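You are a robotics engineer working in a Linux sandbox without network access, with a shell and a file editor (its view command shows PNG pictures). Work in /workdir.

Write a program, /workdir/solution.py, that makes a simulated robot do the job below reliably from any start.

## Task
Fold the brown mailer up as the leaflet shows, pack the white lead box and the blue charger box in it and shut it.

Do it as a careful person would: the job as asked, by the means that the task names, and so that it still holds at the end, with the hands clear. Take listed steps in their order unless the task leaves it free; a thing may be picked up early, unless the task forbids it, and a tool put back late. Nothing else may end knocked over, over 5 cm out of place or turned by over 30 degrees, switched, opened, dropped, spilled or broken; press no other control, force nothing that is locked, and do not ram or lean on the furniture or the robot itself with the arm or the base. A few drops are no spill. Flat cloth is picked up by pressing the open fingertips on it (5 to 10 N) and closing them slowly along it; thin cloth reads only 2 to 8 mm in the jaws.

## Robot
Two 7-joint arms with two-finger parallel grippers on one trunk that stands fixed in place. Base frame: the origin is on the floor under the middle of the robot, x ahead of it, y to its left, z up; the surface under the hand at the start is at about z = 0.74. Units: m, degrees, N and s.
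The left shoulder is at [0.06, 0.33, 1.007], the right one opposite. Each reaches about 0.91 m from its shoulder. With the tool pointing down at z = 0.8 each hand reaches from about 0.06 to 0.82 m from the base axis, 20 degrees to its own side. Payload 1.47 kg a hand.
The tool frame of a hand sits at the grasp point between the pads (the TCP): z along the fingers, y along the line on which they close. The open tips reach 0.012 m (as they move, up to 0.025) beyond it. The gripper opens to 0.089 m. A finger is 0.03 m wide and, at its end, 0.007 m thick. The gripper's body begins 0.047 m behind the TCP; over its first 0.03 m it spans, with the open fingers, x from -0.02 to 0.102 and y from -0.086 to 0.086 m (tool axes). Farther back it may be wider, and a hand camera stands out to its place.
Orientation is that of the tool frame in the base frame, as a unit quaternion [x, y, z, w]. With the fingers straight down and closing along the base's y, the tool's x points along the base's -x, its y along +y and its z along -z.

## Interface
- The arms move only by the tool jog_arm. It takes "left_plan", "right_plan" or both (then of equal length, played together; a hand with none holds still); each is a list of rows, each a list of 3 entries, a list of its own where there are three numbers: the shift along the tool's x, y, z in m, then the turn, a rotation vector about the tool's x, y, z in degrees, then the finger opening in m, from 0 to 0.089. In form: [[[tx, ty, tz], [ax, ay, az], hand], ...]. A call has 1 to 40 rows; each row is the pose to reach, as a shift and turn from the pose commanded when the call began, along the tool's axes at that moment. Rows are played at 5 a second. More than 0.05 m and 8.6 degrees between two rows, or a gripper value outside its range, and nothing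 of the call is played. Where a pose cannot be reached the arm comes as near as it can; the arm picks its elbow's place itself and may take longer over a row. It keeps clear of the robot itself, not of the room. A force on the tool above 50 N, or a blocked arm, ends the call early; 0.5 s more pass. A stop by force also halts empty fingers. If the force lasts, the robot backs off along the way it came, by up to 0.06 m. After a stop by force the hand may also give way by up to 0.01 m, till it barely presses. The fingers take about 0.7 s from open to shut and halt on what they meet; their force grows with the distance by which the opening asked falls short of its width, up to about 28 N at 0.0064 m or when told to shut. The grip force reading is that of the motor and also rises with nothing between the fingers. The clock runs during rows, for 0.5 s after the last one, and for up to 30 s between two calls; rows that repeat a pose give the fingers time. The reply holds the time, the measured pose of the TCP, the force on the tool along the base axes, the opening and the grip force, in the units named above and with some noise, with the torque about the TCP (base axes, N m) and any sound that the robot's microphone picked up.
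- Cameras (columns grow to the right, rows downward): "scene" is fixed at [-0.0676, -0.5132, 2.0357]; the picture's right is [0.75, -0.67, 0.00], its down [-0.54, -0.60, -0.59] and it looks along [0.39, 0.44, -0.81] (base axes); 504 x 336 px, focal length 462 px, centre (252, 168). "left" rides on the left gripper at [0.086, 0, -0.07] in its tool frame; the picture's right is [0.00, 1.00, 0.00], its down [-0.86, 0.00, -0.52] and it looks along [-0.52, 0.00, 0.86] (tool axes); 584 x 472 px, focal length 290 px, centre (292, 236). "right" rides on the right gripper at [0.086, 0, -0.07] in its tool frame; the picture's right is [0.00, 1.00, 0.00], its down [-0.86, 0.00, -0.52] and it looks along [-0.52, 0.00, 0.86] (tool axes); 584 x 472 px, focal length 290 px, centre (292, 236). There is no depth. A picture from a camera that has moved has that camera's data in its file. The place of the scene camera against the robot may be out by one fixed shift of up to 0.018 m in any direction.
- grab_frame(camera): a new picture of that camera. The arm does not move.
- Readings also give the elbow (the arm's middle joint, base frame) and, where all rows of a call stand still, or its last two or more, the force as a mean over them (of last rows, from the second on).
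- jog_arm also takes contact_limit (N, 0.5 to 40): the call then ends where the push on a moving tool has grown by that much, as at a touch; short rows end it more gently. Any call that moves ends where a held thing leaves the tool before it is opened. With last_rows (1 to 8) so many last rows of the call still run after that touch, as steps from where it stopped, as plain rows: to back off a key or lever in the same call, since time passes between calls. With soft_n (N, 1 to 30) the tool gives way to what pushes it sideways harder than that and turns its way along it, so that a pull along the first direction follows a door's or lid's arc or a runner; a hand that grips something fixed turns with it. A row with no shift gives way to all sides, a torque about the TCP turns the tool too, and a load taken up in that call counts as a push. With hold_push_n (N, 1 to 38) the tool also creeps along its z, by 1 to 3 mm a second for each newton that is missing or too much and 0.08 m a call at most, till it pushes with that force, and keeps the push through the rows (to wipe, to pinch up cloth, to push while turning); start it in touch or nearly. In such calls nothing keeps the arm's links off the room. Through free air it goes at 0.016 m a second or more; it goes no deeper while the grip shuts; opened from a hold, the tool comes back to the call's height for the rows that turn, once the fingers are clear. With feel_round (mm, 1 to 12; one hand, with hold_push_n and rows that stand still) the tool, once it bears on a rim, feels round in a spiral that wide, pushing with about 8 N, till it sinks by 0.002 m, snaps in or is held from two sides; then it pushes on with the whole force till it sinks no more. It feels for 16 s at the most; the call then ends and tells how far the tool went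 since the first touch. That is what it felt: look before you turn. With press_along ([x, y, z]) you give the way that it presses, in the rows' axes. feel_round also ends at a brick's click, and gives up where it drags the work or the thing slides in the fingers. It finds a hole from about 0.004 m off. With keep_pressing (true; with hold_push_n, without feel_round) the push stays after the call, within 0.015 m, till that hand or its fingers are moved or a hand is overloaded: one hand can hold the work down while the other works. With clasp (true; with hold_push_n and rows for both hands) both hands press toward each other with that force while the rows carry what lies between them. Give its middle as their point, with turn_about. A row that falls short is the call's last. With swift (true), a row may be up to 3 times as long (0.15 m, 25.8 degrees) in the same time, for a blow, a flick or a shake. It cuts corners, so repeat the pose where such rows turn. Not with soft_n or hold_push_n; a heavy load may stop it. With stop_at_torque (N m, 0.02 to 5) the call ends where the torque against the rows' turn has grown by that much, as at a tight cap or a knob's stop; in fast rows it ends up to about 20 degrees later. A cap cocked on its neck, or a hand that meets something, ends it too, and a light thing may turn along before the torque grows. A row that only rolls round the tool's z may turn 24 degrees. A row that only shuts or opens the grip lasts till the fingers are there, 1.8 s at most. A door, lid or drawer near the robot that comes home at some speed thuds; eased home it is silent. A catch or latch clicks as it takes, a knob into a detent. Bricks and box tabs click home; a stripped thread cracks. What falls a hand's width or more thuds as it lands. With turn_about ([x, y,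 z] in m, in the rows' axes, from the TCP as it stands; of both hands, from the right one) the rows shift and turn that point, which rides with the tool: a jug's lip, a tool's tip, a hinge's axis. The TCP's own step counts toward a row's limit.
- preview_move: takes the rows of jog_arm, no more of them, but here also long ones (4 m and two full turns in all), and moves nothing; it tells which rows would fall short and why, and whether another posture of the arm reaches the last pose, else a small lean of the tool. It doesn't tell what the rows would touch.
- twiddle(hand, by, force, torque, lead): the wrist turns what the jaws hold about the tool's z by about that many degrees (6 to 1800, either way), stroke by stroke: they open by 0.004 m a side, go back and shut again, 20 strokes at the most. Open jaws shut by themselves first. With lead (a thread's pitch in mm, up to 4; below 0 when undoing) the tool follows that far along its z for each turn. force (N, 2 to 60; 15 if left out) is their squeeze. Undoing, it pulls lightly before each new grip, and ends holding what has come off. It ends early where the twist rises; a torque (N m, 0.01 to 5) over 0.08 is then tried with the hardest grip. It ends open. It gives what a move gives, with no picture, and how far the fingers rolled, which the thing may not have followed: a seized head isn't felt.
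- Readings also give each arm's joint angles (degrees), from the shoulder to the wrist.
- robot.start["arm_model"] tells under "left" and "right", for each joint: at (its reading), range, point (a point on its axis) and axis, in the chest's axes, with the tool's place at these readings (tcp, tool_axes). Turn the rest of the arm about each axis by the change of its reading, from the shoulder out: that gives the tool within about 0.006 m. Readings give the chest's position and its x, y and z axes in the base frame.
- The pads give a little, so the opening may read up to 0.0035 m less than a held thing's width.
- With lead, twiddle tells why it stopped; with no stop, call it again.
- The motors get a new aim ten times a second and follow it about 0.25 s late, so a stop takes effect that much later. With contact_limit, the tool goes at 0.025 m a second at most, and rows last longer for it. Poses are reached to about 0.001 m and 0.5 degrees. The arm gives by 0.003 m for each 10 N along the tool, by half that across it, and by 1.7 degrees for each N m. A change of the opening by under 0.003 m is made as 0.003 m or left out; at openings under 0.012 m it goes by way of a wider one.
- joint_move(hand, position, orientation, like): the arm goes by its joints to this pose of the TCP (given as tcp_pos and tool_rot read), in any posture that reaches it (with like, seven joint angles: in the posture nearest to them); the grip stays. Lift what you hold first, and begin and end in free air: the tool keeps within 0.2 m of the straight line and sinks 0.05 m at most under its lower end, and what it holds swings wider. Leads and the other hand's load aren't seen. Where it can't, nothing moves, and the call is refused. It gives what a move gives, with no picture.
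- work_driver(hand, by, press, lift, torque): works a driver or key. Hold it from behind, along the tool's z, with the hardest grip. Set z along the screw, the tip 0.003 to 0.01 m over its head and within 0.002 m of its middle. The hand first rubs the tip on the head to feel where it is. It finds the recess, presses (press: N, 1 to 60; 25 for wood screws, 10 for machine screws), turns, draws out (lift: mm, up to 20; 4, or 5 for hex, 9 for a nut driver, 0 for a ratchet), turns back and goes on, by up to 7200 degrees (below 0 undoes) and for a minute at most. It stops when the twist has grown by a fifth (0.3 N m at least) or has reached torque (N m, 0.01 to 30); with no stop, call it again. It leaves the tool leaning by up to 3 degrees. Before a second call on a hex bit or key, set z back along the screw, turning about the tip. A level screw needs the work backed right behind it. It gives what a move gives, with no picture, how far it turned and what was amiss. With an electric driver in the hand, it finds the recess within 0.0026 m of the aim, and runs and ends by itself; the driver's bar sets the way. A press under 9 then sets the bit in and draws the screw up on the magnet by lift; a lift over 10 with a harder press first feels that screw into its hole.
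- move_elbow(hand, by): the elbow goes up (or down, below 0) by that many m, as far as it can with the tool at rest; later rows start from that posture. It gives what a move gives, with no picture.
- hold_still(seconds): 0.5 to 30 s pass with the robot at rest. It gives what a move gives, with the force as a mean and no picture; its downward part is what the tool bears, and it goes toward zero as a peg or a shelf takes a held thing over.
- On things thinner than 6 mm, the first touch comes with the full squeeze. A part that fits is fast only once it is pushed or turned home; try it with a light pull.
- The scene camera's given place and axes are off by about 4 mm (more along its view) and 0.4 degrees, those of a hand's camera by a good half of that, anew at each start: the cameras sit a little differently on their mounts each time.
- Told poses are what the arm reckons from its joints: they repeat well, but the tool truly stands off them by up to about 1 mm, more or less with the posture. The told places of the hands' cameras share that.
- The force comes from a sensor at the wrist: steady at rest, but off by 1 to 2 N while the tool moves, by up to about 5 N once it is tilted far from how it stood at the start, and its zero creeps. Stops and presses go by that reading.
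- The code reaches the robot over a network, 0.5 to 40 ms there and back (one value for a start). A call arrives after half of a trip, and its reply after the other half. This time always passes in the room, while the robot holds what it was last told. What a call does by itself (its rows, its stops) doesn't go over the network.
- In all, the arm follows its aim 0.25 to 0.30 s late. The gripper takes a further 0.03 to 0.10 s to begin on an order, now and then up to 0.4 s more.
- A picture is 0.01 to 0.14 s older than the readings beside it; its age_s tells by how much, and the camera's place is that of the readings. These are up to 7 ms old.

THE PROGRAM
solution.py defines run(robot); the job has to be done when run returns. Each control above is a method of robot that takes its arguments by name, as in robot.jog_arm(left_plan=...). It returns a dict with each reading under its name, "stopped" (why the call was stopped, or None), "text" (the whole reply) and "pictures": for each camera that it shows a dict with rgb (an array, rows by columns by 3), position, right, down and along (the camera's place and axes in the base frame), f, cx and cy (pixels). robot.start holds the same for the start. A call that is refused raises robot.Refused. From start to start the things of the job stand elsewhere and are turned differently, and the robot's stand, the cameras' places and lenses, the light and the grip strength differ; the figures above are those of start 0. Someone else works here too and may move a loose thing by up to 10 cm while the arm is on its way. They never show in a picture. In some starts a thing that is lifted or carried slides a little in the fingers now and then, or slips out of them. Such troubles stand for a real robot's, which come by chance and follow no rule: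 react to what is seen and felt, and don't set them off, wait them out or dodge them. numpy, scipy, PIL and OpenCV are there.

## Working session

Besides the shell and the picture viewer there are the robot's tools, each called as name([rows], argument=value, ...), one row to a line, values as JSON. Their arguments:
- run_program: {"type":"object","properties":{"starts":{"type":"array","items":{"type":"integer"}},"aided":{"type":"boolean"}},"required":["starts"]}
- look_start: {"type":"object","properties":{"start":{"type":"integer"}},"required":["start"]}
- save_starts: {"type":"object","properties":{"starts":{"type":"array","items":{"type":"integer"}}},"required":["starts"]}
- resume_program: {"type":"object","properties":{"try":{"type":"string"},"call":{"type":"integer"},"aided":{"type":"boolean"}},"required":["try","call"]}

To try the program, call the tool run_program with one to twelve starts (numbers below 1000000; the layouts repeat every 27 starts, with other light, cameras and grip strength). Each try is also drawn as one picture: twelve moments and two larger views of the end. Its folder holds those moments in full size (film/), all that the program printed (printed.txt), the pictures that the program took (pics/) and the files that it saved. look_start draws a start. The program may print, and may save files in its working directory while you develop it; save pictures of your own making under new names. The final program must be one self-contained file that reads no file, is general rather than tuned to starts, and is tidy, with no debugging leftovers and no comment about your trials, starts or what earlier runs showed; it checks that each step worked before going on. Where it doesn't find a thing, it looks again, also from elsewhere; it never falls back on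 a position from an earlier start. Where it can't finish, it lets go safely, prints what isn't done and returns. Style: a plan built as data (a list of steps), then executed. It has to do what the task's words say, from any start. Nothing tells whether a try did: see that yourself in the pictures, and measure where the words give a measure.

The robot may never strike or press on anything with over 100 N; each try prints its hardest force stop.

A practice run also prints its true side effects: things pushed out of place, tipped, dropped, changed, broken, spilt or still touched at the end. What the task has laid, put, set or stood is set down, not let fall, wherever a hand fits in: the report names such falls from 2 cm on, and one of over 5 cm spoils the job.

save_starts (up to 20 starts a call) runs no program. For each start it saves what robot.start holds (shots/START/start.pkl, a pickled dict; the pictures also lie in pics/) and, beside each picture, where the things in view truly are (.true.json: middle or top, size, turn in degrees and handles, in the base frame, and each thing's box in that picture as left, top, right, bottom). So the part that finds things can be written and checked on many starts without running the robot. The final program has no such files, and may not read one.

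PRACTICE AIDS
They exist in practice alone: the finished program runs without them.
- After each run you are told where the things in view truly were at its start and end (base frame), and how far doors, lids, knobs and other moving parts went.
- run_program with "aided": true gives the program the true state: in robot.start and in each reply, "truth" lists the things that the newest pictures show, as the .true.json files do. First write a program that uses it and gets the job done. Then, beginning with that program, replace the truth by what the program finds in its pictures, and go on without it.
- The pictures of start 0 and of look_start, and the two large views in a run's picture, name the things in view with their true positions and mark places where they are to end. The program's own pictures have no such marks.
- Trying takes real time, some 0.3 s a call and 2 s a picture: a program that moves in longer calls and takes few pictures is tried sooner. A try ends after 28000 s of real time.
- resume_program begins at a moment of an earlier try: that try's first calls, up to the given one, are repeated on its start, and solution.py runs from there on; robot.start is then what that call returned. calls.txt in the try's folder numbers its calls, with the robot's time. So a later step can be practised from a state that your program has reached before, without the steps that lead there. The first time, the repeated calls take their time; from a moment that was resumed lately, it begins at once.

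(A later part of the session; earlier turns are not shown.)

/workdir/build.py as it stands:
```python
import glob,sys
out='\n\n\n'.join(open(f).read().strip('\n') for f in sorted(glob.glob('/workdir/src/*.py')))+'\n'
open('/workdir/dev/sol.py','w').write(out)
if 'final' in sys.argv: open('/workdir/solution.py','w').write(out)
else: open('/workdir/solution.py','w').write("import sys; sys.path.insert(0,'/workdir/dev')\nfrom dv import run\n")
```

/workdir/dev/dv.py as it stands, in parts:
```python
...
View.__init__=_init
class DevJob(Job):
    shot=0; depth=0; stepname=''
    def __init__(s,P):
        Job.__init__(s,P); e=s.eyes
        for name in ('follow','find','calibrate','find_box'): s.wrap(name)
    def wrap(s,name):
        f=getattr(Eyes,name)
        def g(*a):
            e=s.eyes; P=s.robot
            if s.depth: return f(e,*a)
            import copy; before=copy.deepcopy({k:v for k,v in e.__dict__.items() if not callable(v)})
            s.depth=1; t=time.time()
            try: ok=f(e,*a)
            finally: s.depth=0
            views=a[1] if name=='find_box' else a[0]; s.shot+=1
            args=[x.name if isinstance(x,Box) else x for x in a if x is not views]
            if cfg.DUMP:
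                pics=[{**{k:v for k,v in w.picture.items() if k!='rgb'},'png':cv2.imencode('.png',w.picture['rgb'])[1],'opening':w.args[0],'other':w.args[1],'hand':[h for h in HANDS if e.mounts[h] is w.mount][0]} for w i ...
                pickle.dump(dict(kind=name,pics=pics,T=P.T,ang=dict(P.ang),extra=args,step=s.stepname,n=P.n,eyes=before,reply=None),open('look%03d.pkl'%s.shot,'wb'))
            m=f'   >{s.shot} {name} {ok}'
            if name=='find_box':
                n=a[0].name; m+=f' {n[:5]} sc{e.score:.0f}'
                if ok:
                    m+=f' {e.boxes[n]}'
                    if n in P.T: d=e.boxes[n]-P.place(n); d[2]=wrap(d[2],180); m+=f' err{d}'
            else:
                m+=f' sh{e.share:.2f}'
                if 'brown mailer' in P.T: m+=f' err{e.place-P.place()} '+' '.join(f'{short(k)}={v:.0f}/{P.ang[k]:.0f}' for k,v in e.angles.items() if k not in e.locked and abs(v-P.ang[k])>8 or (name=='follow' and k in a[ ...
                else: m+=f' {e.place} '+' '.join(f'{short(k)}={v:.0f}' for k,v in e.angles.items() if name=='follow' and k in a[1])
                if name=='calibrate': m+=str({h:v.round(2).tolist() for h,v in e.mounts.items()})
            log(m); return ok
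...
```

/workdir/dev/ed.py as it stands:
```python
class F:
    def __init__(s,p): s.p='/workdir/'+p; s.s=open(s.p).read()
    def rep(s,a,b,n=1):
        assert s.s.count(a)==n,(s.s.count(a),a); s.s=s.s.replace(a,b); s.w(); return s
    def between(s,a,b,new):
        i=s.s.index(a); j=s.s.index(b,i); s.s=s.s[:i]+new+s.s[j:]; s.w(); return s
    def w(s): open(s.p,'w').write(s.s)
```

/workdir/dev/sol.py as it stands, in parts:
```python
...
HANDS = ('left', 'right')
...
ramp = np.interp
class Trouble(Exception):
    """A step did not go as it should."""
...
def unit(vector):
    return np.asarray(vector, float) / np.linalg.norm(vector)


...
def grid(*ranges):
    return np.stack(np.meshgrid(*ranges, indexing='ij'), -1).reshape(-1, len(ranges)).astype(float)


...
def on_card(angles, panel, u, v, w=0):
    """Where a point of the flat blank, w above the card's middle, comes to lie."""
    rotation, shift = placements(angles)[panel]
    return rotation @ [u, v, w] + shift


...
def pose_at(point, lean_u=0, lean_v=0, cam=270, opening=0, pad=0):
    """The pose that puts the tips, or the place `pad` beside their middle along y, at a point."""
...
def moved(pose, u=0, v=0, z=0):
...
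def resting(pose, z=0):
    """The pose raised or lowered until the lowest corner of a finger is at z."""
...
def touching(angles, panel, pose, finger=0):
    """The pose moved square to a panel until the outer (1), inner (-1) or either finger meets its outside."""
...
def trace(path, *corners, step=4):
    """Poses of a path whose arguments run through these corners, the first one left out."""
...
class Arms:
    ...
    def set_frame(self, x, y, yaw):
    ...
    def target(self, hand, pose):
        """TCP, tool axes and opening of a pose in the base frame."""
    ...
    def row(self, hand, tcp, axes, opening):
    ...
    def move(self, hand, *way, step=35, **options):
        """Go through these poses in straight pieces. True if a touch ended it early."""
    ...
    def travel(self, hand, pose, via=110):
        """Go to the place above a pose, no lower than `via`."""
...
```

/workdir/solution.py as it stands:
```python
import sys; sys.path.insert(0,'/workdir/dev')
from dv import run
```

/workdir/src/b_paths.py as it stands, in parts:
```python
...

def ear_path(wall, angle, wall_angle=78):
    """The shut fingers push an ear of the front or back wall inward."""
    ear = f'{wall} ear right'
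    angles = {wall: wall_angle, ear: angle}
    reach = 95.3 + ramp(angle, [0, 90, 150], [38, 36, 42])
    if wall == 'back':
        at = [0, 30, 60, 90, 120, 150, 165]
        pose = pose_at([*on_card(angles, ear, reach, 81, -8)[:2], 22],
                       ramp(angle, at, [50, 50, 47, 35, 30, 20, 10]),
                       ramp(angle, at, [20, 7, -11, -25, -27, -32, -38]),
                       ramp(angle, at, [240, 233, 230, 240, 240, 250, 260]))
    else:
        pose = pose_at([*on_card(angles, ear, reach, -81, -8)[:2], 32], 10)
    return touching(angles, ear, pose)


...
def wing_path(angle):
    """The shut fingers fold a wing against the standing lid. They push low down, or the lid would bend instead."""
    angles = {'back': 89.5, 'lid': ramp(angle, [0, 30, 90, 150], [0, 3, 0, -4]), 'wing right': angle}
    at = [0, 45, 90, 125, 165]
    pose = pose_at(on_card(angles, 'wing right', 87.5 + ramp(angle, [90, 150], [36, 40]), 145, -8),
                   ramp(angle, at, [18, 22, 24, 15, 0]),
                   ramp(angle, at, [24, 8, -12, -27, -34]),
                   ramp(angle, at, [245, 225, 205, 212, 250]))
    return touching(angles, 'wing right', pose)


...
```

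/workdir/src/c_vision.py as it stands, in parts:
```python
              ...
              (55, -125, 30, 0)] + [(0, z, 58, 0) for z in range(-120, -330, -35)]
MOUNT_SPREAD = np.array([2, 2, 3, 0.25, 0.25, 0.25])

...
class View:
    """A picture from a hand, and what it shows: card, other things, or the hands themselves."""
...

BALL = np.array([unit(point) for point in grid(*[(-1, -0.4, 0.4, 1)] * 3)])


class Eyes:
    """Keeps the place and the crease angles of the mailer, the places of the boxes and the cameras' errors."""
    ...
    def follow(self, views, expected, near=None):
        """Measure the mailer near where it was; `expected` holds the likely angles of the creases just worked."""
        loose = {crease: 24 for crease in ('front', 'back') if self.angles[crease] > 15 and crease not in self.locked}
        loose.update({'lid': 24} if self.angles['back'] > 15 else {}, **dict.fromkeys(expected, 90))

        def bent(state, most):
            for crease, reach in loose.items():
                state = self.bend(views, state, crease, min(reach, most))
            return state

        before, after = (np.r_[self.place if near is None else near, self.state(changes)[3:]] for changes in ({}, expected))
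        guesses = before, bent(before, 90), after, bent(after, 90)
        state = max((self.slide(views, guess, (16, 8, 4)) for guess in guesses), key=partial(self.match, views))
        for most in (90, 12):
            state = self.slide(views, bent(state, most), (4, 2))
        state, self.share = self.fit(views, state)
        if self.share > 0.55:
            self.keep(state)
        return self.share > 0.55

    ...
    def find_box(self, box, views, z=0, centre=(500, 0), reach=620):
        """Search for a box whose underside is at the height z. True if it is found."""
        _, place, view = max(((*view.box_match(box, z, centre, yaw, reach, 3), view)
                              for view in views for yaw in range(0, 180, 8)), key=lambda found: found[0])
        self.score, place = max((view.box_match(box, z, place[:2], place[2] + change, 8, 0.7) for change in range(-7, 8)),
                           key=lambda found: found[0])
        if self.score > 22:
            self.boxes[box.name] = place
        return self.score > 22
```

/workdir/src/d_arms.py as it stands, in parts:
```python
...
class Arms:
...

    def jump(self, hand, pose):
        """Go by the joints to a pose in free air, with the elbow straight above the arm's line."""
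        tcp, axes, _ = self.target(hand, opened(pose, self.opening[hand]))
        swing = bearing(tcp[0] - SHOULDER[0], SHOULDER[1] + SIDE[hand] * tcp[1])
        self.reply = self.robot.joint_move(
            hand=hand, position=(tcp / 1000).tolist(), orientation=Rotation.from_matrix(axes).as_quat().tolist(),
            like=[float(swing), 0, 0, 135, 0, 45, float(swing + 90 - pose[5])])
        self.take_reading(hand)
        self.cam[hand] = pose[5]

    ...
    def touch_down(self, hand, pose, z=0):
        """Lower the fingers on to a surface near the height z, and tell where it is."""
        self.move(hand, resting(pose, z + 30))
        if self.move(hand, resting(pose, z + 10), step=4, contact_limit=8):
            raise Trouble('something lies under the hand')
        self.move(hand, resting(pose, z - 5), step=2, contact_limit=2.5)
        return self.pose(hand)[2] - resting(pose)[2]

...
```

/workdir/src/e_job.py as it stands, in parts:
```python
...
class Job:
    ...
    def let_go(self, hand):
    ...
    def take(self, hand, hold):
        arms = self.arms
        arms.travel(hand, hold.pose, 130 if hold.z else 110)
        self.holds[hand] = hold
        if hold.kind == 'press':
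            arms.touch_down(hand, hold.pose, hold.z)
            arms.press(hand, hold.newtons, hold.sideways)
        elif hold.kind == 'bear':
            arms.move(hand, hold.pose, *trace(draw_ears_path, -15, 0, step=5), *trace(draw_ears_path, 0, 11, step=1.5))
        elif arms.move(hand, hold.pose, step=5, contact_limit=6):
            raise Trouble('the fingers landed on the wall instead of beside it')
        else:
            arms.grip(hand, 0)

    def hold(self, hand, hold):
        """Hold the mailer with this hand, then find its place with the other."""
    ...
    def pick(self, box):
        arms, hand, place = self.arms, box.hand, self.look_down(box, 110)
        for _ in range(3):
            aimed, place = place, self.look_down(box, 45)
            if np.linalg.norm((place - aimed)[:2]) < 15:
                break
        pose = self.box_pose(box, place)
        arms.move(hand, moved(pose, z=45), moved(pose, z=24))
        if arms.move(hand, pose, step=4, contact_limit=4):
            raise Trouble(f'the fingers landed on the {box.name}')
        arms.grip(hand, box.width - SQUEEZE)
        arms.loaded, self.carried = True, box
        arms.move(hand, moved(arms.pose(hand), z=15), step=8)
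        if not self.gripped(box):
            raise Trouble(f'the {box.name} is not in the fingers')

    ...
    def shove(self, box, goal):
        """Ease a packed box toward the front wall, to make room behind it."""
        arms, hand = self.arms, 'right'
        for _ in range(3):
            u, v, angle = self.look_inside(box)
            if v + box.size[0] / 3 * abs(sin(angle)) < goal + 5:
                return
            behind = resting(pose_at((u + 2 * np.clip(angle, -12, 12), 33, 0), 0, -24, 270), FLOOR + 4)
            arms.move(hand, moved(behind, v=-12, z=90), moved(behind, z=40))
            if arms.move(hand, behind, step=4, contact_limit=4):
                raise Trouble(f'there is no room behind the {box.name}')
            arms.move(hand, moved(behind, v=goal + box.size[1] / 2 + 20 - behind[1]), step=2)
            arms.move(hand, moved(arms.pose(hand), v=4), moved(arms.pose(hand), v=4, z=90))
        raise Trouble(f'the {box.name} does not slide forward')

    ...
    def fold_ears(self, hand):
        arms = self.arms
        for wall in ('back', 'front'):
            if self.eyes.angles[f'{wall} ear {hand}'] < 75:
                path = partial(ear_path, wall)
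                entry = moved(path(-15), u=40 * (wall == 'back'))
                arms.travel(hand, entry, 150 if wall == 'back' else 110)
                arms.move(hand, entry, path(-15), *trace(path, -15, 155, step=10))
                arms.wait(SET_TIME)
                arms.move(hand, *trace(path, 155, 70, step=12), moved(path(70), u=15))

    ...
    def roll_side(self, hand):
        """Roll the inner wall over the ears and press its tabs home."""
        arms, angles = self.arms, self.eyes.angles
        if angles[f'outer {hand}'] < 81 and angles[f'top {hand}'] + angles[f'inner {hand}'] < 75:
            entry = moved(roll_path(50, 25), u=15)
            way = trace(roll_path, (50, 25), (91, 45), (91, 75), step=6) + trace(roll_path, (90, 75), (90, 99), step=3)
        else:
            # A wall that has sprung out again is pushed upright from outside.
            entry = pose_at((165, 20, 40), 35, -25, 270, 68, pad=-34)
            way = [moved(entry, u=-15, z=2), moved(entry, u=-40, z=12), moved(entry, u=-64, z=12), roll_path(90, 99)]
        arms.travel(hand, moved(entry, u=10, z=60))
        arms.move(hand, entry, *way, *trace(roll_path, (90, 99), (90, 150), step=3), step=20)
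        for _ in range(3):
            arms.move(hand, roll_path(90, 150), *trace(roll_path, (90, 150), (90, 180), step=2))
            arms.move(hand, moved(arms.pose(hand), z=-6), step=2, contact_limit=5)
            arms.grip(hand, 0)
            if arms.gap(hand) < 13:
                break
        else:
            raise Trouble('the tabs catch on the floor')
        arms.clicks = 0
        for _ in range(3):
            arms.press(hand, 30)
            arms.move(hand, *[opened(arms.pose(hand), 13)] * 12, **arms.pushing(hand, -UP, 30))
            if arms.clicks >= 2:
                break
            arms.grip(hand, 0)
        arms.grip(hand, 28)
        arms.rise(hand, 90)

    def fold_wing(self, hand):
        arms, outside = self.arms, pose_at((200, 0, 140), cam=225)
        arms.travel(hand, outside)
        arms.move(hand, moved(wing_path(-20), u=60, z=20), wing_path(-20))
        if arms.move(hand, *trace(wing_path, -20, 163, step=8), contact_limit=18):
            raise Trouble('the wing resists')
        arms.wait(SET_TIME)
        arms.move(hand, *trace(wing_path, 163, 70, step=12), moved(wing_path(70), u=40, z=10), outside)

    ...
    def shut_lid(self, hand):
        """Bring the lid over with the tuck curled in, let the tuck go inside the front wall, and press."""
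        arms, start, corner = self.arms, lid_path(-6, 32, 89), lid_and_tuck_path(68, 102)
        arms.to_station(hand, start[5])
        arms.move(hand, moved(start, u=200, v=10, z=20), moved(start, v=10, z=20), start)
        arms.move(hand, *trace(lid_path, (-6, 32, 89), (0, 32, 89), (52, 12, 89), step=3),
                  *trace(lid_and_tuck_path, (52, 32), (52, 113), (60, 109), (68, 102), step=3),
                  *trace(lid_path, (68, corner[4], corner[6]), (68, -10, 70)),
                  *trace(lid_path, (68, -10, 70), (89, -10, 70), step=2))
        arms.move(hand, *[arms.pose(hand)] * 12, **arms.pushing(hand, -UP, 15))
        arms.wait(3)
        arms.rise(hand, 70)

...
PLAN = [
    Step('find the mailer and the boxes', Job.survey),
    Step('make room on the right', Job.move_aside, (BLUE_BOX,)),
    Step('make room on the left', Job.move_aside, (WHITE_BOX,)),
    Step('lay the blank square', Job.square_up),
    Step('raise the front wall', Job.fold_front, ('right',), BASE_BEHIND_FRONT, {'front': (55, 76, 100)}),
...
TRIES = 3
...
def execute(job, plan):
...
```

```bash
cd /workdir && python3 - <<'E'
import sys; sys.path.insert(0,'dev')
from ed import F
f=F('src/b_paths.py')
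f.between("    angles = {'back': 89.5, 'lid': ramp(angle, [0, 30, 90, 150]","    return touching(angles, 'wing right', pose)",'''    angles = {'back': 89.5, 'lid': ramp(angle, [0, 30, 90, 150], [0, 3, 0, -6]), 'wing right': angle}
    at = [0, 45, 90, 125, 165]
    pose = pose_at(on_card(angles, 'wing right', 87.5 + ramp(angle, at, [40, 40, 32, 32, 36]), 146, -8),
                   ramp(angle, at, [18, 26, 21, 15, 6]),
                   ramp(angle, at, [24, 0, -36, -41, -40]),
                   ramp(angle, at, [245, 225, 205, 212, 238]))
''')
f=F('src/e_job.py')
f.rep("""        arms.travel(hand, outside)
        arms.move(hand, moved(wing_path(-20)""","""        if self.eyes.angles['lid'] > 3:
            before = pose_at((40, -20, 150), 0, -35, 250)
            arms.travel(hand, before, 200)
            arms.move(hand, before, *[moved(before, v=78 + self.eyes.angles['lid'])] * 15, before, step=15)
        arms.travel(hand, outside)
        arms.move(hand, moved(wing_path(-20)""")
E
python3 build.py; cat > dev/cfg.py <<'E'
RESUME='/workdir/runs/074_start1/st16.pkl'; FROM=16; UNTIL=0; TRIES=2; DUMP=True; PRINT=False; TOL=1.5
from sol import *
import sol
def go(job,P,log):
    arms=job.arms; place=job.eyes.place
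    job.let_go('right'); job.let_go('left')
    for hand in HANDS:
        arms.travel(hand, pose_at((260, 0, 170), cam=225))
        for x in (370,400,440):
            arms.set_frame(x,0,-90)
            r=P.r.preview_move(**{hand+'_plan':[arms.row(hand,*arms.target(hand,p)) for p in [pose_at((200, 0, 140), cam=225),wing_path(-20),*trace(wing_path,-20,163,step=8),*trace(wing_path,163,70,step=12)]]})
            log('PV',hand,x,r['text'][:300].replace('\n',' '))
        arms.set_frame(*place); job.let_go(hand)
    sol.execute(job,PLAN[16:])
E
```

```text
(no output)
```

resume_program(try="074_start1", call=364, aided=true)

```text
start 1: the program ran to its end; ended at 1010 s after 92 calls; force stops 0; side effects: none; picture: runs/077_start1/film.png
truly, at the start (base frame, m): brown mailer middle [0.419, -0.012, 0.741], turned -123.0 degrees; white lead box middle [0.473, 0.291, 0.749], turned 29.0 degrees; brown mailer inside top [0.423, -0.014, 0.743], turned -123.0 degrees; blue charger box middle [0.47, -0.399, 0.751], turned -48.0 degrees; brown mailer right back ear middle [0.428, -0.163, 0.741], turned to 0.0 degrees (shut 90.0, open 0.0); brown mailer right lid wing middle [0.51, -0.205, 0.741], turned to 0.0 degrees (shut 90.0, open 0.0); brown mailer right outer wall middle [0.347, -0.121, 0.741], turned to -0.0 degrees (shut 90.0, open 0.0); brown mailer right wall top middle [0.327, -0.151, 0.741], turned to 0.0 degrees (shut 90.0, open 0.0); brown mailer right inner wall middle [0.308, -0.181, 0.741], turned to 0.0 degrees (shut 90.0, open 0.0); brown mailer left front ear middle [0.411, 0.139, 0.741], turned to -0.0 degrees (shut 90.0, open 0.0); brown mailer back wall middle [0.496, -0.063, 0.741], turned to -0.0 degrees (shut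 90.0, open 0.0); brown mailer front wall middle [0.343, 0.038, 0.741], turned to 0.0 degrees (shut 90.0, open 0.0); brown mailer lid middle [0.571, -0.112, 0.741], turned to -0.0 degrees (shut 90.0, open 0.0); brown mailer left outer wall middle [0.491, 0.097, 0.741], turned to -0.0 degrees (shut 90.0, open 0.0); brown mailer left wall top middle [0.511, 0.127, 0.741], turned to 0.0 degrees (shut 90.0, open 0.0); brown mailer right front ear middle [0.277, -0.064, 0.741], turned to -0.0 degrees (shut 90.0, open 0.0)
truly, at the end (base frame, m): brown mailer right wall top middle [0.423, -0.093, 0.807], turned to 86.8 degrees (shut 90.0, open 0.0); brown mailer left wall top middle [0.425, 0.097, 0.807], turned to 82.1 degrees (shut 90.0, open 0.0); brown mailer right outer wall middle [0.423, -0.097, 0.774], turned to 89.6 degrees (shut 90.0, open 0.0); brown mailer left outer wall middle [0.425, 0.1, 0.774], turned to 89.6 degrees (shut 90.0, open 0.0); brown mailer right inner wall middle [0.423, -0.09, 0.775], turned to 92.5 degrees (shut 90.0, open 0.0); brown mailer right lid wing middle [0.424, -0.084, 0.78], turned to 93.5 degrees (shut 90.0, open 0.0); brown mailer left inner wall middle [0.425, 0.093, 0.775], turned to 97.2 degrees (shut 90.0, open 0.0); brown mailer left lid wing middle [0.426, 0.088, 0.78], turned to 91.5 degrees (shut 90.0, open 0.0); brown mailer lid middle [0.424, 0.002, 0.804], turned to 91.1 degrees (shut 90.0, open 0.0); blue t-shirt middle [0.606, 0.503, 0.784], its own corners (two of the hem, then the upper outer ends) [[0.513, 0.495, 0.743], [0.617, 0.521, 0.742], [0.526, 0.378, 0.752], [0.538, 0.562, 0.741]], the middle of its top edge [0.716, 0.472, 0.744], 12% lying open; brown mailer tuck flap middle [0.368, 0.003, 0.773],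 turned to 88.5 degrees (shut 90.0, open 0.0); brown mailer front wall middle [0.365, 0.003, 0.774], turned to 89.3 degrees (shut 90.0, open 0.0); brown mailer back wall middle [0.482, 0.001, 0.774], turned to 91.1 degrees (shut 90.0, open 0.0)
truly, parts that move: brown mailer right back ear turns from 90 (shut) to 0 (open) degrees: 0 at the start, 0 to 0 on the way, 0 at the end; brown mailer right lid wing turns from 90 (shut) to 0 (open) degrees: 0 at the start, -1.2 to 160.5 on the way, 93.5 at the end; brown mailer right outer wall turns from 90 (shut) to 0 (open) degrees: -0 at the start, -0 to 90.3 on the way, 89.6 at the end; brown mailer right wall top turns from 90 (shut) to 0 (open) degrees: 0 at the start, 0 to 88.6 on the way, 86.8 at the end; brown mailer right inner wall turns from 90 (shut) to 0 (open) degrees: 0 at the start, 0 to 92.5 on the way, 92.5 at the end; brown mailer left front ear turns from 90 (shut) to 0 (open) degrees: -0 at the start, -0 to -0 on the way, -0 at the end; brown mailer back wall turns from 90 (shut) to 0 (open) degrees: -0 at the start, -0 to 91.2 on the way, 91.1 at the end; brown mailer front wall turns from 90 (shut) to 0 (open) degrees: 0 at the start, 0 to 89.6 on the way, 89.3 at the end
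The mailer is packed and shut.
```

```bash
cd /workdir; grep PV runs/077_start1/log.txt | cut -c1-150;  sed 's/ blue\[[^]]*\]//; s/ whit\[[^]]*\]//' runs/077_start1/log.txt | grep "lid=\|wing.=\|tuck=\|>\|##" | cut -c1-170
```

```text
PV left 370 every row is in reach
PV left 400 every row is in reach
PV left 440 every row is in reach
PV right 370 every row is in reach
PV right 400 every row is in reach
PV right 440 every row is in reach
   >1 follow True sh0.89 err[2.9 0.1 0.7] 
380 t827   |lF[2. 2. 0.] r[58.2 40.1 89.9] F[ 3. -1. -0.] o0/23N j[-58, 98, -83] lid=2 wingR=158 AT[428.   2. -90.   0.]  
381 t833 hold  |lF[1. 2. 0.] |rF[ 2. -1. -0.] wingR=160  
382 t837   |lF[ 0. -1.  2.] r[201.4  -0.6 139.7] F[-0.  0. -0.] o0/23N j[-91, 114, -90] lid=4 wingR=94 AT[425.   1. -91.   0.]  
   >2 follow True sh0.88 err[ 3.   0.1 -0.3] wingR=95/94
## 16 turn in the right wing @371 t845 [425.   1. -91.] wingR=94
   >3 follow True sh0.88 err[1.3 0.3 0.4] 
398 t869   l[ 40.3 -20.1 149.6] F[ 0.  0. -0.] o0/22N j[-5, 52, -87] lid=1  
403 t885   l[56.4 41.2 91.1] F[ 2. -2.  0.] o0/23N j[-49, 88, -27] |rF[2. 1. 0.] lid=-2 wingL=156 AT[427.   0. -92.   0.]  
405 t895   l[199.6  -0.2 140.3] F[-0.  0.  0.] o0/22N j[-79, 107, -80] lid=1 wingL=92 AT[424.   1. -91.   0.]  
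   >4 follow True sh0.81 err[1.5 0.5 0.3] wingL=93/92
## 17 turn in the left wing @387 t903 [424.   1. -91.] lid=1 wingL=92
415 t923   l[ 62.3  23.3 179.4] F[-2. -2.  0.] o3/25N j[9, -6, -77] |rF[-1.  2.  1.] tuck=95  
417 t931   l[ 62.3  30.  204.4] F[-1. -1.  1.] o3/25N j[11, -4, -22] tuck=56 innerR=92  
   >5 follow True sh0.99 err[ 1.7 -0.9  0.5] tuck=53/54
## 18 crease the tuck @410 t939 [424.   1. -91.] tuck=54
   >6 follow True sh1.00 err[ 2.1 -1.6  0.7] 
440 t983   l[ 24.9 -30.1 115.5] F[ 1. -3.  3.] o53 j[33, 12, -37] |rF[ 0.  2. 19.] back=91 lid=49 tuck=91  
441 t990   l[ 25.  -57.5  64.6] F[ 0. -0.  3.] o70 j[32, 15, -29] |rF[ 1.  1. 19.] lid=87 tuck=93  
442 t993   l[ 24.7 -52.1  55.6] F[ 4.  3. 15.] o73/7N j[32, 14, -26] |rF[ 1.  2. 19.] lid=91 tuck=88  
   >7 follow True sh0.97 err[ 1.1 -0.7  0.7] lid=97/91 tuck=79/88
## 19 shut the lid @422 t1002 [424.   2. -91.] lid=91 tuck=88
## !! The mailer is packed and shut.
```

```bash
cd /workdir && python3 - <<'E'
import sys; sys.path.insert(0,'dev')
from ed import F
f=F('src/c_vision.py')
f.s=f.s.replace('self.share','share').replace('self.score','score'); f.w()
f.rep("""BALL = np.array([unit(point) for point in grid(*[(-1, -0.4, 0.4, 1)] * 3)])


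""","")
f.rep("MOUNT_SPREAD = ","BALL = np.array([unit(point) for point in grid(*[(-1, -0.4, 0.4, 1)] * 3)])\nMOUNT_SPREAD = ")
f.rep("""for change in range(-7, 8)),
                           key=""","""for change in range(-7, 8)),
                           key=""")
f=F('dev/dv.py')
f.rep("class DevJob(Job):","""_fit=Eyes.fit; _bm=View.box_match; SC=[]
def fit(s,*a): r=_fit(s,*a); s.share=r[1]; return r
def bm(s,*a): r=_bm(s,*a); SC.append(r[0]); return r
Eyes.fit=fit; View.box_match=bm
class DevJob(Job):""")
f.rep("sc{e.score:.0f}","sc{max(SC[-15:]):.0f}")
E
cat build.py; python3 build.py final; awk 'length>120{print FILENAME":"FNR": "length}' solution.py; wc solution.py; grep -n "open(\|import" solution.py; echo "RESUME=None; FROM=0; UNTIL=0; TRIES=3; DUMP=True; PRINT=False; TOL=2.9" > dev/cfg.py
```

```text
import glob,sys
out='\n\n\n'.join(open(f).read().strip('\n') for f in sorted(glob.glob('/workdir/src/*.py')))+'\n'
open('/workdir/dev/sol.py','w').write(out)
if 'final' in sys.argv: open('/workdir/solution.py','w').write(out)
else: open('/workdir/solution.py','w').write("import sys; sys.path.insert(0,'/workdir/dev')\nfrom dv import run\n")
solution.py:427: 122
solution.py:520: 121
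solution.py:557: 124
solution.py:572: 124
 1326  7708 64708 solution.py
13:import re
14:from collections import namedtuple
15:from functools import partial
17:import cv2
18:import numpy as np
19:from scipy.ndimage import map_coordinates
20:from scipy.spatial.transform import Rotation
```

run_program(starts=[4])

```text
start 4: the program ran to its end; ended at 628 s after 301 calls; force stops 3, the hardest at 96 N; side effects: none; picture: runs/078_start4/film.png
truly, at the start (base frame, m): brown mailer middle [0.456, 0.027, 0.741], turned -82.0 degrees; white lead box middle [0.549, 0.334, 0.749], turned 73.0 degrees; brown mailer inside top [0.46, 0.027, 0.743], turned -82.0 degrees; blue charger box middle [0.518, -0.284, 0.751], turned -81.0 degrees; brown mailer left inner wall middle [0.429, 0.227, 0.741], turned to 0.0 degrees (shut 90.0, open 0.0); brown mailer left wall top middle [0.434, 0.192, 0.741], turned to 0.0 degrees (shut 90.0, open 0.0); brown mailer left outer wall middle [0.438, 0.156, 0.741], turned to -0.0 degrees (shut 90.0, open 0.0); brown mailer left back ear middle [0.529, 0.159, 0.741], turned to 0.0 degrees (shut 90.0, open 0.0); brown mailer right inner wall middle [0.484, -0.174, 0.741], turned to 0.0 degrees (shut 90.0, open 0.0); brown mailer right wall top middle [0.479, -0.139, 0.741], turned to 0.0 degrees (shut 90.0, open 0.0); brown mailer right front ear middle [0.384, -0.106, 0.741], turned to -0.0 degrees (shut 90.0, open 0.0); brown mailer right outer wall middle [0.474, -0.103, 0.741], turned to -0.0 degrees (shut 90.0, open 0.0); brown mailer left lid wing middle [0.622, 0.161, 0.741], turned to 0.0 degrees (shut 90.0, open 0.0); brown mailer left front ear middle [0.35, 0.134, 0.741], turned to -0.0 degrees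 (shut 90.0, open 0.0); brown mailer right back ear middle [0.562, -0.081, 0.741], turned to 0.0 degrees (shut 90.0, open 0.0); brown mailer front wall middle [0.366, 0.014, 0.741], turned to 0.0 degrees (shut 90.0, open 0.0)
truly, at the end (base frame, m): brown mailer middle [0.429, 0.0, 0.741], turned -92.0 degrees; white lead box middle [0.474, 0.325, 0.749], turned 0.0 degrees; brown mailer inside top [0.433, 0.0, 0.743], turned -92.0 degrees; blue charger box middle [0.475, -0.34, 0.751], turned 0.0 degrees; brown mailer right inner wall middle [0.422, -0.202, 0.742], turned to -0.0 degrees (shut 90.0, open 0.0); brown mailer left inner wall middle [0.436, 0.202, 0.742], turned to 0.1 degrees (shut 90.0, open 0.0); brown mailer right lid wing middle [0.534, -0.114, 0.852], turned to 1.4 degrees (shut 90.0, open 0.0); brown mailer right wall top middle [0.423, -0.166, 0.742], turned to 0.1 degrees (shut 90.0, open 0.0); brown mailer left lid wing middle [0.542, 0.108, 0.852], turned to -0.0 degrees (shut 90.0, open 0.0); brown mailer left wall top middle [0.435, 0.167, 0.742], turned to -0.1 degrees (shut 90.0, open 0.0); brown mailer right outer wall middle [0.424, -0.13, 0.742], turned to 0.0 degrees (shut 90.0, open 0.0); brown mailer right front ear middle [0.373, -0.095, 0.782], turned to 84.2 degrees (shut 90.0, open 0.0); brown mailer right back ear middle [0.479, -0.1, 0.782], turned to 81.9 degrees (shut 90.0, open 0.0); brown mailer left front ear middle [0.357, 0.124, 0.768], turned to -1.5 degrees (shut 90.0, open 0.0); brown mailer left outer wall middle [0.433, 0.131, 0.742], turned to 0.0 degrees (shut 90.0, open 0.0); brown mailer left back ear middle [0.486, 0.097, 0.782], turned to 82.4 degrees (shut 90.0, open 0.0)
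truly, parts that move: brown mailer left inner wall turns from 90 (shut) to 0 (open) degrees: 0 at the start, 0 to 0.1 on the way, 0.1 at the end; brown mailer left wall top turns from 90 (shut) to 0 (open) degrees: 0 at the start, -0.1 to 0 on the way, -0.1 at the end; brown mailer left outer wall turns from 90 (shut) to 0 (open) degrees: -0 at the start, -0 to 0.1 on the way, 0 at the end; brown mailer left back ear turns from 90 (shut) to 0 (open) degrees: 0 at the start, 0 to 141.8 on the way, 82.4 at the end; brown mailer right inner wall turns from 90 (shut) to 0 (open) degrees: 0 at the start, 0 to 0 on the way, -0 at the end; brown mailer right wall top turns from 90 (shut) to 0 (open) degrees: 0 at the start, 0 to 0.1 on the way, 0.1 at the end; brown mailer right front ear turns from 90 (shut) to 0 (open) degrees: -0 at the start, -0 to 145.5 on the way, 84.2 at the end; brown mailer right outer wall turns from 90 (shut) to 0 (open) degrees: -0 at the start, -0 to 0.1 on the way, 0 at the end
Could not lift the back wall: the back crease stands at 13 degrees
Could not turn in the left ears: a hand met something hard
Could not turn in the left ears: a hand met something hard
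Could not turn in the left ears: a hand met something hard
Not done: turn in the left ears; raise the left side; roll the left inner wall in; raise the right side; roll the right inner wall in; pack the white lead box; make room behind it; pack the blue charger box; turn in the right wing; turn in the left wing; crease the tuck; shut the lid
```

View /workdir/runs/078_start4/film.png

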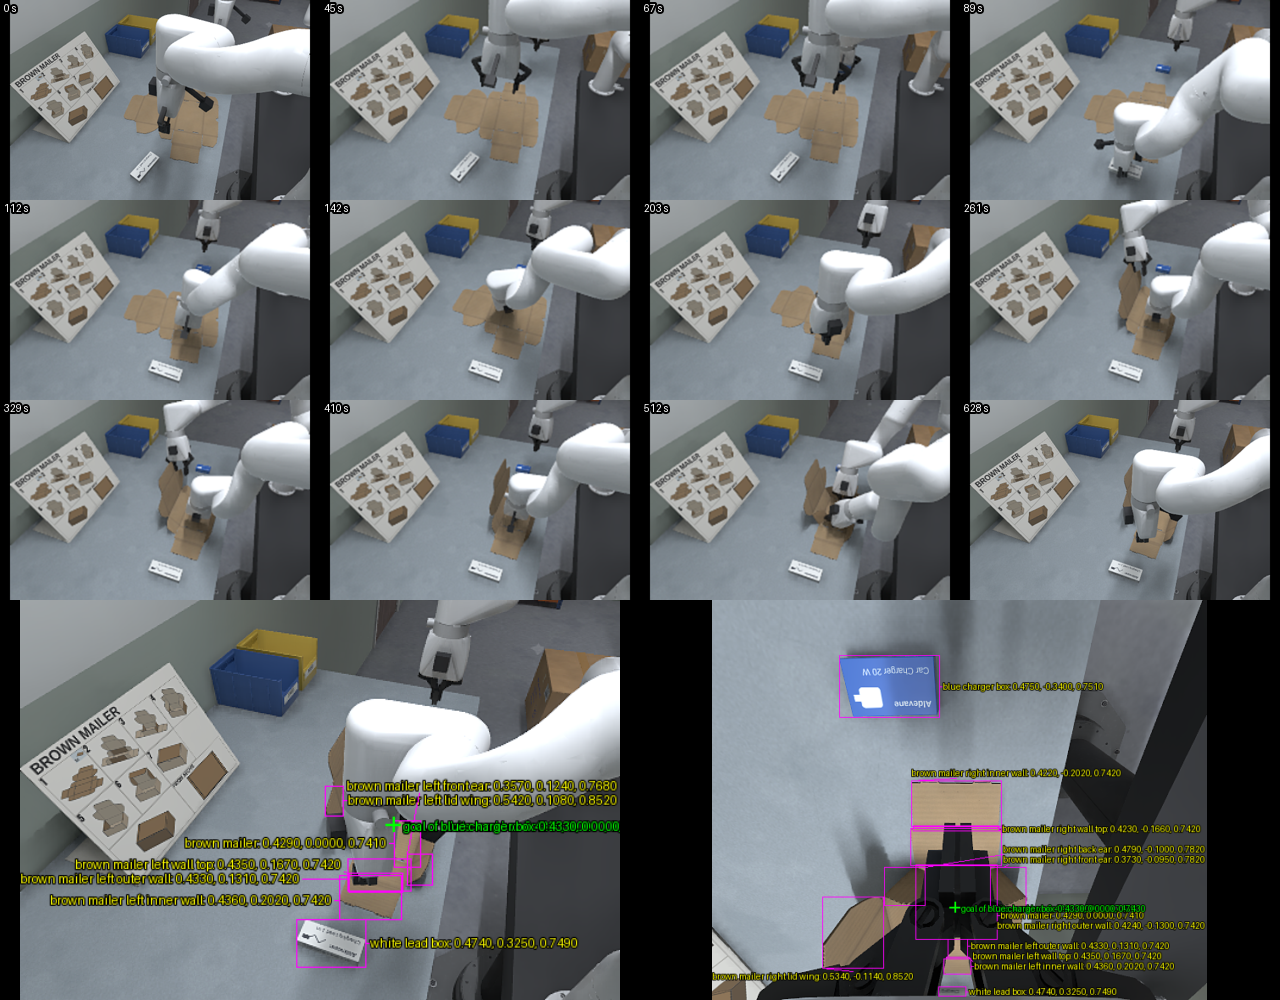

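```bash
cd /workdir && ls runs/078_start4/ runs/078_start4/pics | tr '\n' ' ' | cut -c1-1500; grep -n -i "stop\|force" runs/078_start4/calls.txt | head; sed -n '236,262p' runs/078_start4/calls.txt | tr '\n' ';'
```

```text
runs/078_start4/: calls.txt film film.png pics printed.txt solution.py  runs/078_start4/pics: 000_left.json 000_left.png 000_right.json 000_right.png 000_scene.json 000_scene.png 003_right.json 003_right.png 007_left.json 007_left.png 010_right.json 010_right.png 014_right.json 014_right.png 017_left.json 017_left.png 021_left.json 021_left.png 029_right.json 029_right.png 033_right.json 033_right.png 049_right.json 049_right.png 055_left.json 055_left.png 060_left.json 060_left.png 076_left.json 076_left.png 096_right.json 096_right.png 110_right.json 110_right.png 135_right.json 135_right.png 151_right.json 151_right.png 177_right.json 177_right.png 186_right.json 186_right.png 197_right.json 197_right.png 213_right.json 213_right.png 228_right.json 228_right.png 237_right.json 237_right.png 250_right.json 250_right.png 269_right.json 269_right.png 280_left.json 280_left.png 302_left.json 302_left.png 311_left.json 311_left.png 326_left.json 326_left.png 336_left.json 336_left.png 
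236 484.1 s jog_arm;237 486.7 s jog_arm;238 488.3 s jog_arm;239 489.3 s hold_still;240 489.3 s grab_frame;241 492.1 s jog_arm;242 497.8 s joint_move;243 500.2 s jog_arm;244 506.8 s jog_arm;245 512.2 s hold_still;246 515.2 s jog_arm;247 517.9 s jog_arm;248 521.3 s joint_move;249 524.0 s jog_arm;250 525.3 s jog_arm;251 526.6 s jog_arm;252 527.6 s jog_arm;253 529.5 s jog_arm;254 531.4 s jog_arm;255 534.5 s jog_arm;256 535.5 s jog_arm;257 541.2 s joint_move;258 542.8 s jog_arm;259 543.8 s hold_still;260 543.8 s grab_frame;261 547.2 s jog_arm;262 550.4 s jog_arm;
```

```bash
cd /workdir && python3 - <<'E'
import sys; sys.path.insert(0,'dev')
from ed import F
f=F('src/b_paths.py')
f.rep('''def ear_path(wall, angle, wall_angle=78):
    """The shut fingers push an ear of the front or back wall inward."""
    ear = f'{wall} ear right'
    angles = {wall: wall_angle, ear: angle}
''','''def ear_path(wall, wall_angle, angle):
    """The shut fingers push an ear of the front or back wall inward, which first brings the wall up."""
    ear = f'{wall} ear right'
    angles = {wall: ramp(angle, [-15, 5], [min(wall_angle, 78), 78]), ear: angle}
''')
f=F('src/d_arms.py')
f.rep('''    def jump(self, hand, pose):''','''    def ease(self, hand, *way, limit=6):
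        """Go slowly through poses where nothing should push back harder than the limit."""
        if self.move(hand, *way, step=5, contact_limit=limit):
            raise Trouble(f'something is in the way of the {hand} hand')

    def jump(self, hand, pose):''')
f.rep('''        self.move(hand, resting(pose, z + 30))
        if self.move(hand, resting(pose, z + 10), step=4, contact_limit=8):
            raise Trouble('something lies under the hand')
''','''        self.move(hand, resting(pose, max(z + 25, 55)))
        self.ease(hand, resting(pose, z + 10), limit=8)
''')
f=F('src/e_job.py')
f.rep('''        elif arms.move(hand, hold.pose, step=5, contact_limit=6):
            raise Trouble('the fingers landed on the wall instead of beside it')
        else:
''','''        else:
            arms.ease(hand, hold.pose)
''')
f.rep('''        if arms.move(hand, pose, step=4, contact_limit=4):
            raise Trouble(f'the fingers landed on the {box.name}')
''','''        arms.ease(hand, pose, limit=4)
''')
f.rep('''            arms.move(hand, moved(behind, v=-12, z=90), moved(behind, z=40))
            if arms.move(hand, behind, step=4, contact_limit=4):
                raise Trouble(f'there is no room behind the {box.name}')
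''','''            arms.move(hand, moved(behind, v=-12, z=90), moved(behind, z=50))
            arms.ease(hand, behind, limit=4)
''')
f.rep('''                path = partial(ear_path, wall)
                entry = moved(path(-15), u=40 * (wall == 'back'))
                arms.travel(hand, entry, 150 if wall == 'back' else 110)
                arms.move(hand, entry, path(-15), *trace(path, -15, 155, step=10))
''','''                path = partial(ear_path, wall, self.eyes.angles[wall])
                entry = moved(path(-15), u=40 * (wall == 'back'))
                arms.travel(hand, entry, 150 if wall == 'back' else 110)
                arms.move(hand, moved(entry, z=25))
                arms.ease(hand, entry, path(-15), limit=10)
                arms.move(hand, *trace(path, -15, 155, step=10))
''')
f.rep('''        if arms.move(hand, *trace(wing_path, -20, 163, step=8), contact_limit=18):
            raise Trouble('the wing resists')
''','''        arms.ease(hand, *trace(wing_path, -20, 163, step=8), limit=18)
''')
f.rep('''        arms.travel(hand, moved(entry, u=10, z=60))
        arms.move(hand, entry, *way,''','''        arms.travel(hand, moved(entry, u=10, z=60))
        arms.ease(hand, entry, limit=10)
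        arms.move(hand, *way,''')
f.rep('''        arms.move(hand, *trace(lid_path, (-6, 32, 89),''','''        arms.ease(hand, *trace(lid_path, (-6, 32, 89),''')
f.rep('''(89, -10, 70), step=2))''','''(89, -10, 70), step=2), limit=18)''')
E
python3 build.py
```

```text
(no output)
```

run_program(starts=[4,5], aided=true)

```text
start 4: the program ran to its end; ended at 406 s after 201 calls; force stops 0; side effects: none; picture: runs/079_start4/film.png
truly, at the start (base frame, m): brown mailer middle [0.456, 0.027, 0.741], turned -82.0 degrees; white lead box middle [0.549, 0.334, 0.749], turned 73.0 degrees; brown mailer inside top [0.46, 0.027, 0.743], turned -82.0 degrees; blue charger box middle [0.518, -0.284, 0.751], turned -81.0 degrees; brown mailer left inner wall middle [0.429, 0.227, 0.741], turned to 0.0 degrees (shut 90.0, open 0.0); brown mailer left wall top middle [0.434, 0.192, 0.741], turned to 0.0 degrees (shut 90.0, open 0.0); brown mailer left outer wall middle [0.438, 0.156, 0.741], turned to -0.0 degrees (shut 90.0, open 0.0); brown mailer left back ear middle [0.529, 0.159, 0.741], turned to 0.0 degrees (shut 90.0, open 0.0); brown mailer right inner wall middle [0.484, -0.174, 0.741], turned to 0.0 degrees (shut 90.0, open 0.0); brown mailer right wall top middle [0.479, -0.139, 0.741], turned to 0.0 degrees (shut 90.0, open 0.0); brown mailer right front ear middle [0.384, -0.106, 0.741], turned to -0.0 degrees (shut 90.0, open 0.0); brown mailer right outer wall middle [0.474, -0.103, 0.741], turned to -0.0 degrees (shut 90.0, open 0.0); brown mailer left lid wing middle [0.622, 0.161, 0.741], turned to 0.0 degrees (shut 90.0, open 0.0); brown mailer left front ear middle [0.35, 0.134, 0.741], turned to -0.0 degrees (shut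 90.0, open 0.0); brown mailer right back ear middle [0.562, -0.081, 0.741], turned to 0.0 degrees (shut 90.0, open 0.0); brown mailer front wall middle [0.366, 0.014, 0.741], turned to 0.0 degrees (shut 90.0, open 0.0)
truly, at the end (base frame, m): brown mailer middle [0.441, 0.002, 0.742], turned -86.0 degrees; white lead box middle [0.476, 0.325, 0.749], turned 0.0 degrees; blue charger box middle [0.475, -0.341, 0.751], turned 0.0 degrees; brown mailer left inner wall middle [0.427, 0.204, 0.742], turned to -0.0 degrees (shut 90.0, open 0.0); brown mailer right inner wall middle [0.455, -0.199, 0.742], turned to 0.0 degrees (shut 90.0, open 0.0); brown mailer left wall top middle [0.429, 0.169, 0.742], turned to 0.0 degrees (shut 90.0, open 0.0); brown mailer right wall top middle [0.453, -0.164, 0.742], turned to 0.1 degrees (shut 90.0, open 0.0); brown mailer left outer wall middle [0.432, 0.133, 0.742], turned to 0.0 degrees (shut 90.0, open 0.0); brown mailer right outer wall middle [0.45, -0.129, 0.742], turned to 0.1 degrees (shut 90.0, open 0.0); brown mailer left front ear middle [0.342, 0.117, 0.742], turned to 0.0 degrees (shut 90.0, open 0.0); brown mailer left back ear middle [0.522, 0.129, 0.742], turned to 0.1 degrees (shut 90.0, open 0.0); brown mailer right front ear middle [0.359, -0.125, 0.742], turned to 0.0 degrees (shut 90.0, open 0.0); brown mailer right back ear middle [0.539, -0.112, 0.742], turned to 0.1 degrees (shut 90.0, open 0.0); brown mailer left lid wing middle [0.615, 0.126, 0.742], turned to 0.0 degrees (shut 90.0, open 0.0); brown mailer right lid wing middle [0.63, -0.096, 0.742], turned to 0.0 degrees (shut 90.0, open 0.0); brown mailer front wall middle [0.35, -0.004, 0.742], turned to 0.0 degrees (shut 90.0, open 0.0)
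truly, parts that move: brown mailer left inner wall turns from 90 (shut) to 0 (open) degrees: 0 at the start, 0 to 0 on the way, -0 at the end; brown mailer left wall top turns from 90 (shut) to 0 (open) degrees: 0 at the start, 0 to 0 on the way, 0 at the end; brown mailer left outer wall turns from 90 (shut) to 0 (open) degrees: -0 at the start, -0 to -0 on the way, 0 at the end; brown mailer left back ear turns from 90 (shut) to 0 (open) degrees: 0 at the start, 0 to 0.1 on the way, 0.1 at the end; brown mailer right inner wall turns from 90 (shut) to 0 (open) degrees: 0 at the start, 0 to 0 on the way, 0 at the end; brown mailer right wall top turns from 90 (shut) to 0 (open) degrees: 0 at the start, 0 to 0.1 on the way, 0.1 at the end; brown mailer right front ear turns from 90 (shut) to 0 (open) degrees: -0 at the start, -0 to -0 on the way, 0 at the end; brown mailer right outer wall turns from 90 (shut) to 0 (open) degrees: -0 at the start, -0 to 0.1 on the way, 0.1 at the end
Could not raise the front wall: the pad slips off the edge of the card
Could not raise the front wall: the pad slips off the edge of the card
Could not raise the front wall: the pad slips off the edge of the card
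Not done: raise the front wall; lift the back wall; raise the back wall; turn in the right ears; turn in the left ears; raise the left side; roll the left inner wall in; raise the right side; roll the right inner wall in; pack the white lead box; make room behind it; pack the blue charger box; turn in the right wing; turn in the left wing; crease the tuck; shut the lid

start 5: the program ran to its end; ended at 1470 s after 643 calls; force stops 0; side effects: none; picture: runs/079_start5/film.png
truly, at the start (base frame, m): brown mailer middle [0.373, 0.09, 0.741], turned -122.0 degrees; white lead box middle [0.482, 0.393, 0.749], turned -122.0 degrees; brown mailer inside top [0.376, 0.088, 0.743], turned -122.0 degrees; blue charger box middle [0.532, -0.279, 0.751], turned 45.0 degrees; brown mailer right lid wing middle [0.469, -0.1, 0.741], turned to 0.0 degrees (shut 90.0, open 0.0); brown mailer right back ear middle [0.386, -0.06, 0.741], turned to 0.0 degrees (shut 90.0, open 0.0); brown mailer lid middle [0.527, -0.005, 0.741], turned to -0.0 degrees (shut 90.0, open 0.0); brown mailer left inner wall middle [0.48, 0.262, 0.741], turned to 0.0 degrees (shut 90.0, open 0.0); brown mailer left wall top middle [0.461, 0.232, 0.741], turned to 0.0 degrees (shut 90.0, open 0.0); brown mailer back wall middle [0.451, 0.042, 0.741], turned to -0.0 degrees (shut 90.0, open 0.0); brown mailer tuck flap middle [0.6, -0.051, 0.741], turned to -0.0 degrees (shut 90.0, open 0.0); brown mailer right wall top middle [0.285, -0.051, 0.741], turned to -0.0 degrees (shut 90.0, open 0.0); brown mailer right outer wall middle [0.304, -0.021, 0.741], turned to -0.0 degrees (shut 90.0, open 0.0); brown mailer left outer wall middle [0.442, 0.202, 0.741], turned to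 -0.0 degrees (shut 90.0, open 0.0); brown mailer right inner wall middle [0.266, -0.081, 0.741], turned to 0.0 degrees (shut 90.0, open 0.0); brown mailer left front ear middle [0.36, 0.241, 0.741], turned to -0.0 degrees (shut 90.0, open 0.0)
truly, at the end (base frame, m): brown mailer left wall top middle [0.397, 0.093, 0.807], turned to 81.1 degrees (shut 90.0, open 0.0); brown mailer right wall top middle [0.397, -0.097, 0.807], turned to 88.9 degrees (shut 90.0, open 0.0); brown mailer left outer wall middle [0.397, 0.097, 0.774], turned to 89.6 degrees (shut 90.0, open 0.0); brown mailer left inner wall middle [0.397, 0.09, 0.776], turned to 98.2 degrees (shut 90.0, open 0.0); brown mailer left lid wing middle [0.397, 0.085, 0.78], turned to 90.2 degrees (shut 90.0, open 0.0); brown mailer right outer wall middle [0.397, -0.1, 0.774], turned to 89.6 degrees (shut 90.0, open 0.0); brown mailer right lid wing middle [0.397, -0.089, 0.78], turned to 89.2 degrees (shut 90.0, open 0.0); brown mailer right inner wall middle [0.397, -0.093, 0.775], turned to 90.4 degrees (shut 90.0, open 0.0); brown mailer lid middle [0.397, -0.002, 0.804], turned to 91.1 degrees (shut 90.0, open 0.0); brown mailer tuck flap middle [0.34, -0.002, 0.773], turned to 88.5 degrees (shut 90.0, open 0.0); brown mailer front wall middle [0.337, -0.002, 0.774], turned to 89.3 degrees (shut 90.0, open 0.0); brown mailer back wall middle [0.455, -0.002, 0.774], turned to 91.1 degrees (shut 90.0, open 0.0); blue t-shirt middle [0.607, 0.653, 0.784], its own corners (two of the hem, then the upper outer ends) [[0.513, 0.645, 0.743], [0.617, 0.671, 0.742], [0.526, 0.528, 0.752], [0.539, 0.712, 0.741]], the middle of its top edge [0.716, 0.621, 0.744], 12% lying open
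truly, parts that move: brown mailer right lid wing turns from 90 (shut) to 0 (open) degrees: 0 at the start, -1.2 to 153 on the way, 89.2 at the end; brown mailer right back ear turns from 90 (shut) to 0 (open) degrees: 0 at the start, 0 to 141.8 on the way, 89.5 at the end; brown mailer lid turns from 90 (shut) to 0 (open) degrees: -0 at the start, -2.6 to 91.2 on the way, 91.1 at the end; brown mailer left inner wall turns from 90 (shut) to 0 (open) degrees: 0 at the start, 0 to 122.6 on the way, 98.2 at the end; brown mailer left wall top turns from 90 (shut) to 0 (open) degrees: 0 at the start, -0.6 to 87.6 on the way, 81.1 at the end; brown mailer back wall turns from 90 (shut) to 0 (open) degrees: -0 at the start, -0 to 91.1 on the way, 91.1 at the end; brown mailer tuck flap turns from 90 (shut) to 0 (open) degrees: -0 at the start, -0.4 to 93.4 on the way, 88.5 at the end; brown mailer right wall top turns from 90 (shut) to 0 (open) degrees: -0 at the start, -0.2 to 91.9 on the way, 88.9 at the end
Could not turn in the left ears: something is in the way of the left hand
Could not turn in the left ears: something is in the way of the left hand
Could not raise the left side: the outer left crease stands at 8 degrees
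Could not raise the left side: the outer left crease stands at 22 degrees
Could not raise the right side: the outer right crease stands at 5 degrees
Could not raise the right side: the outer right crease stands at 15 degrees
The mailer is packed and shut.
```

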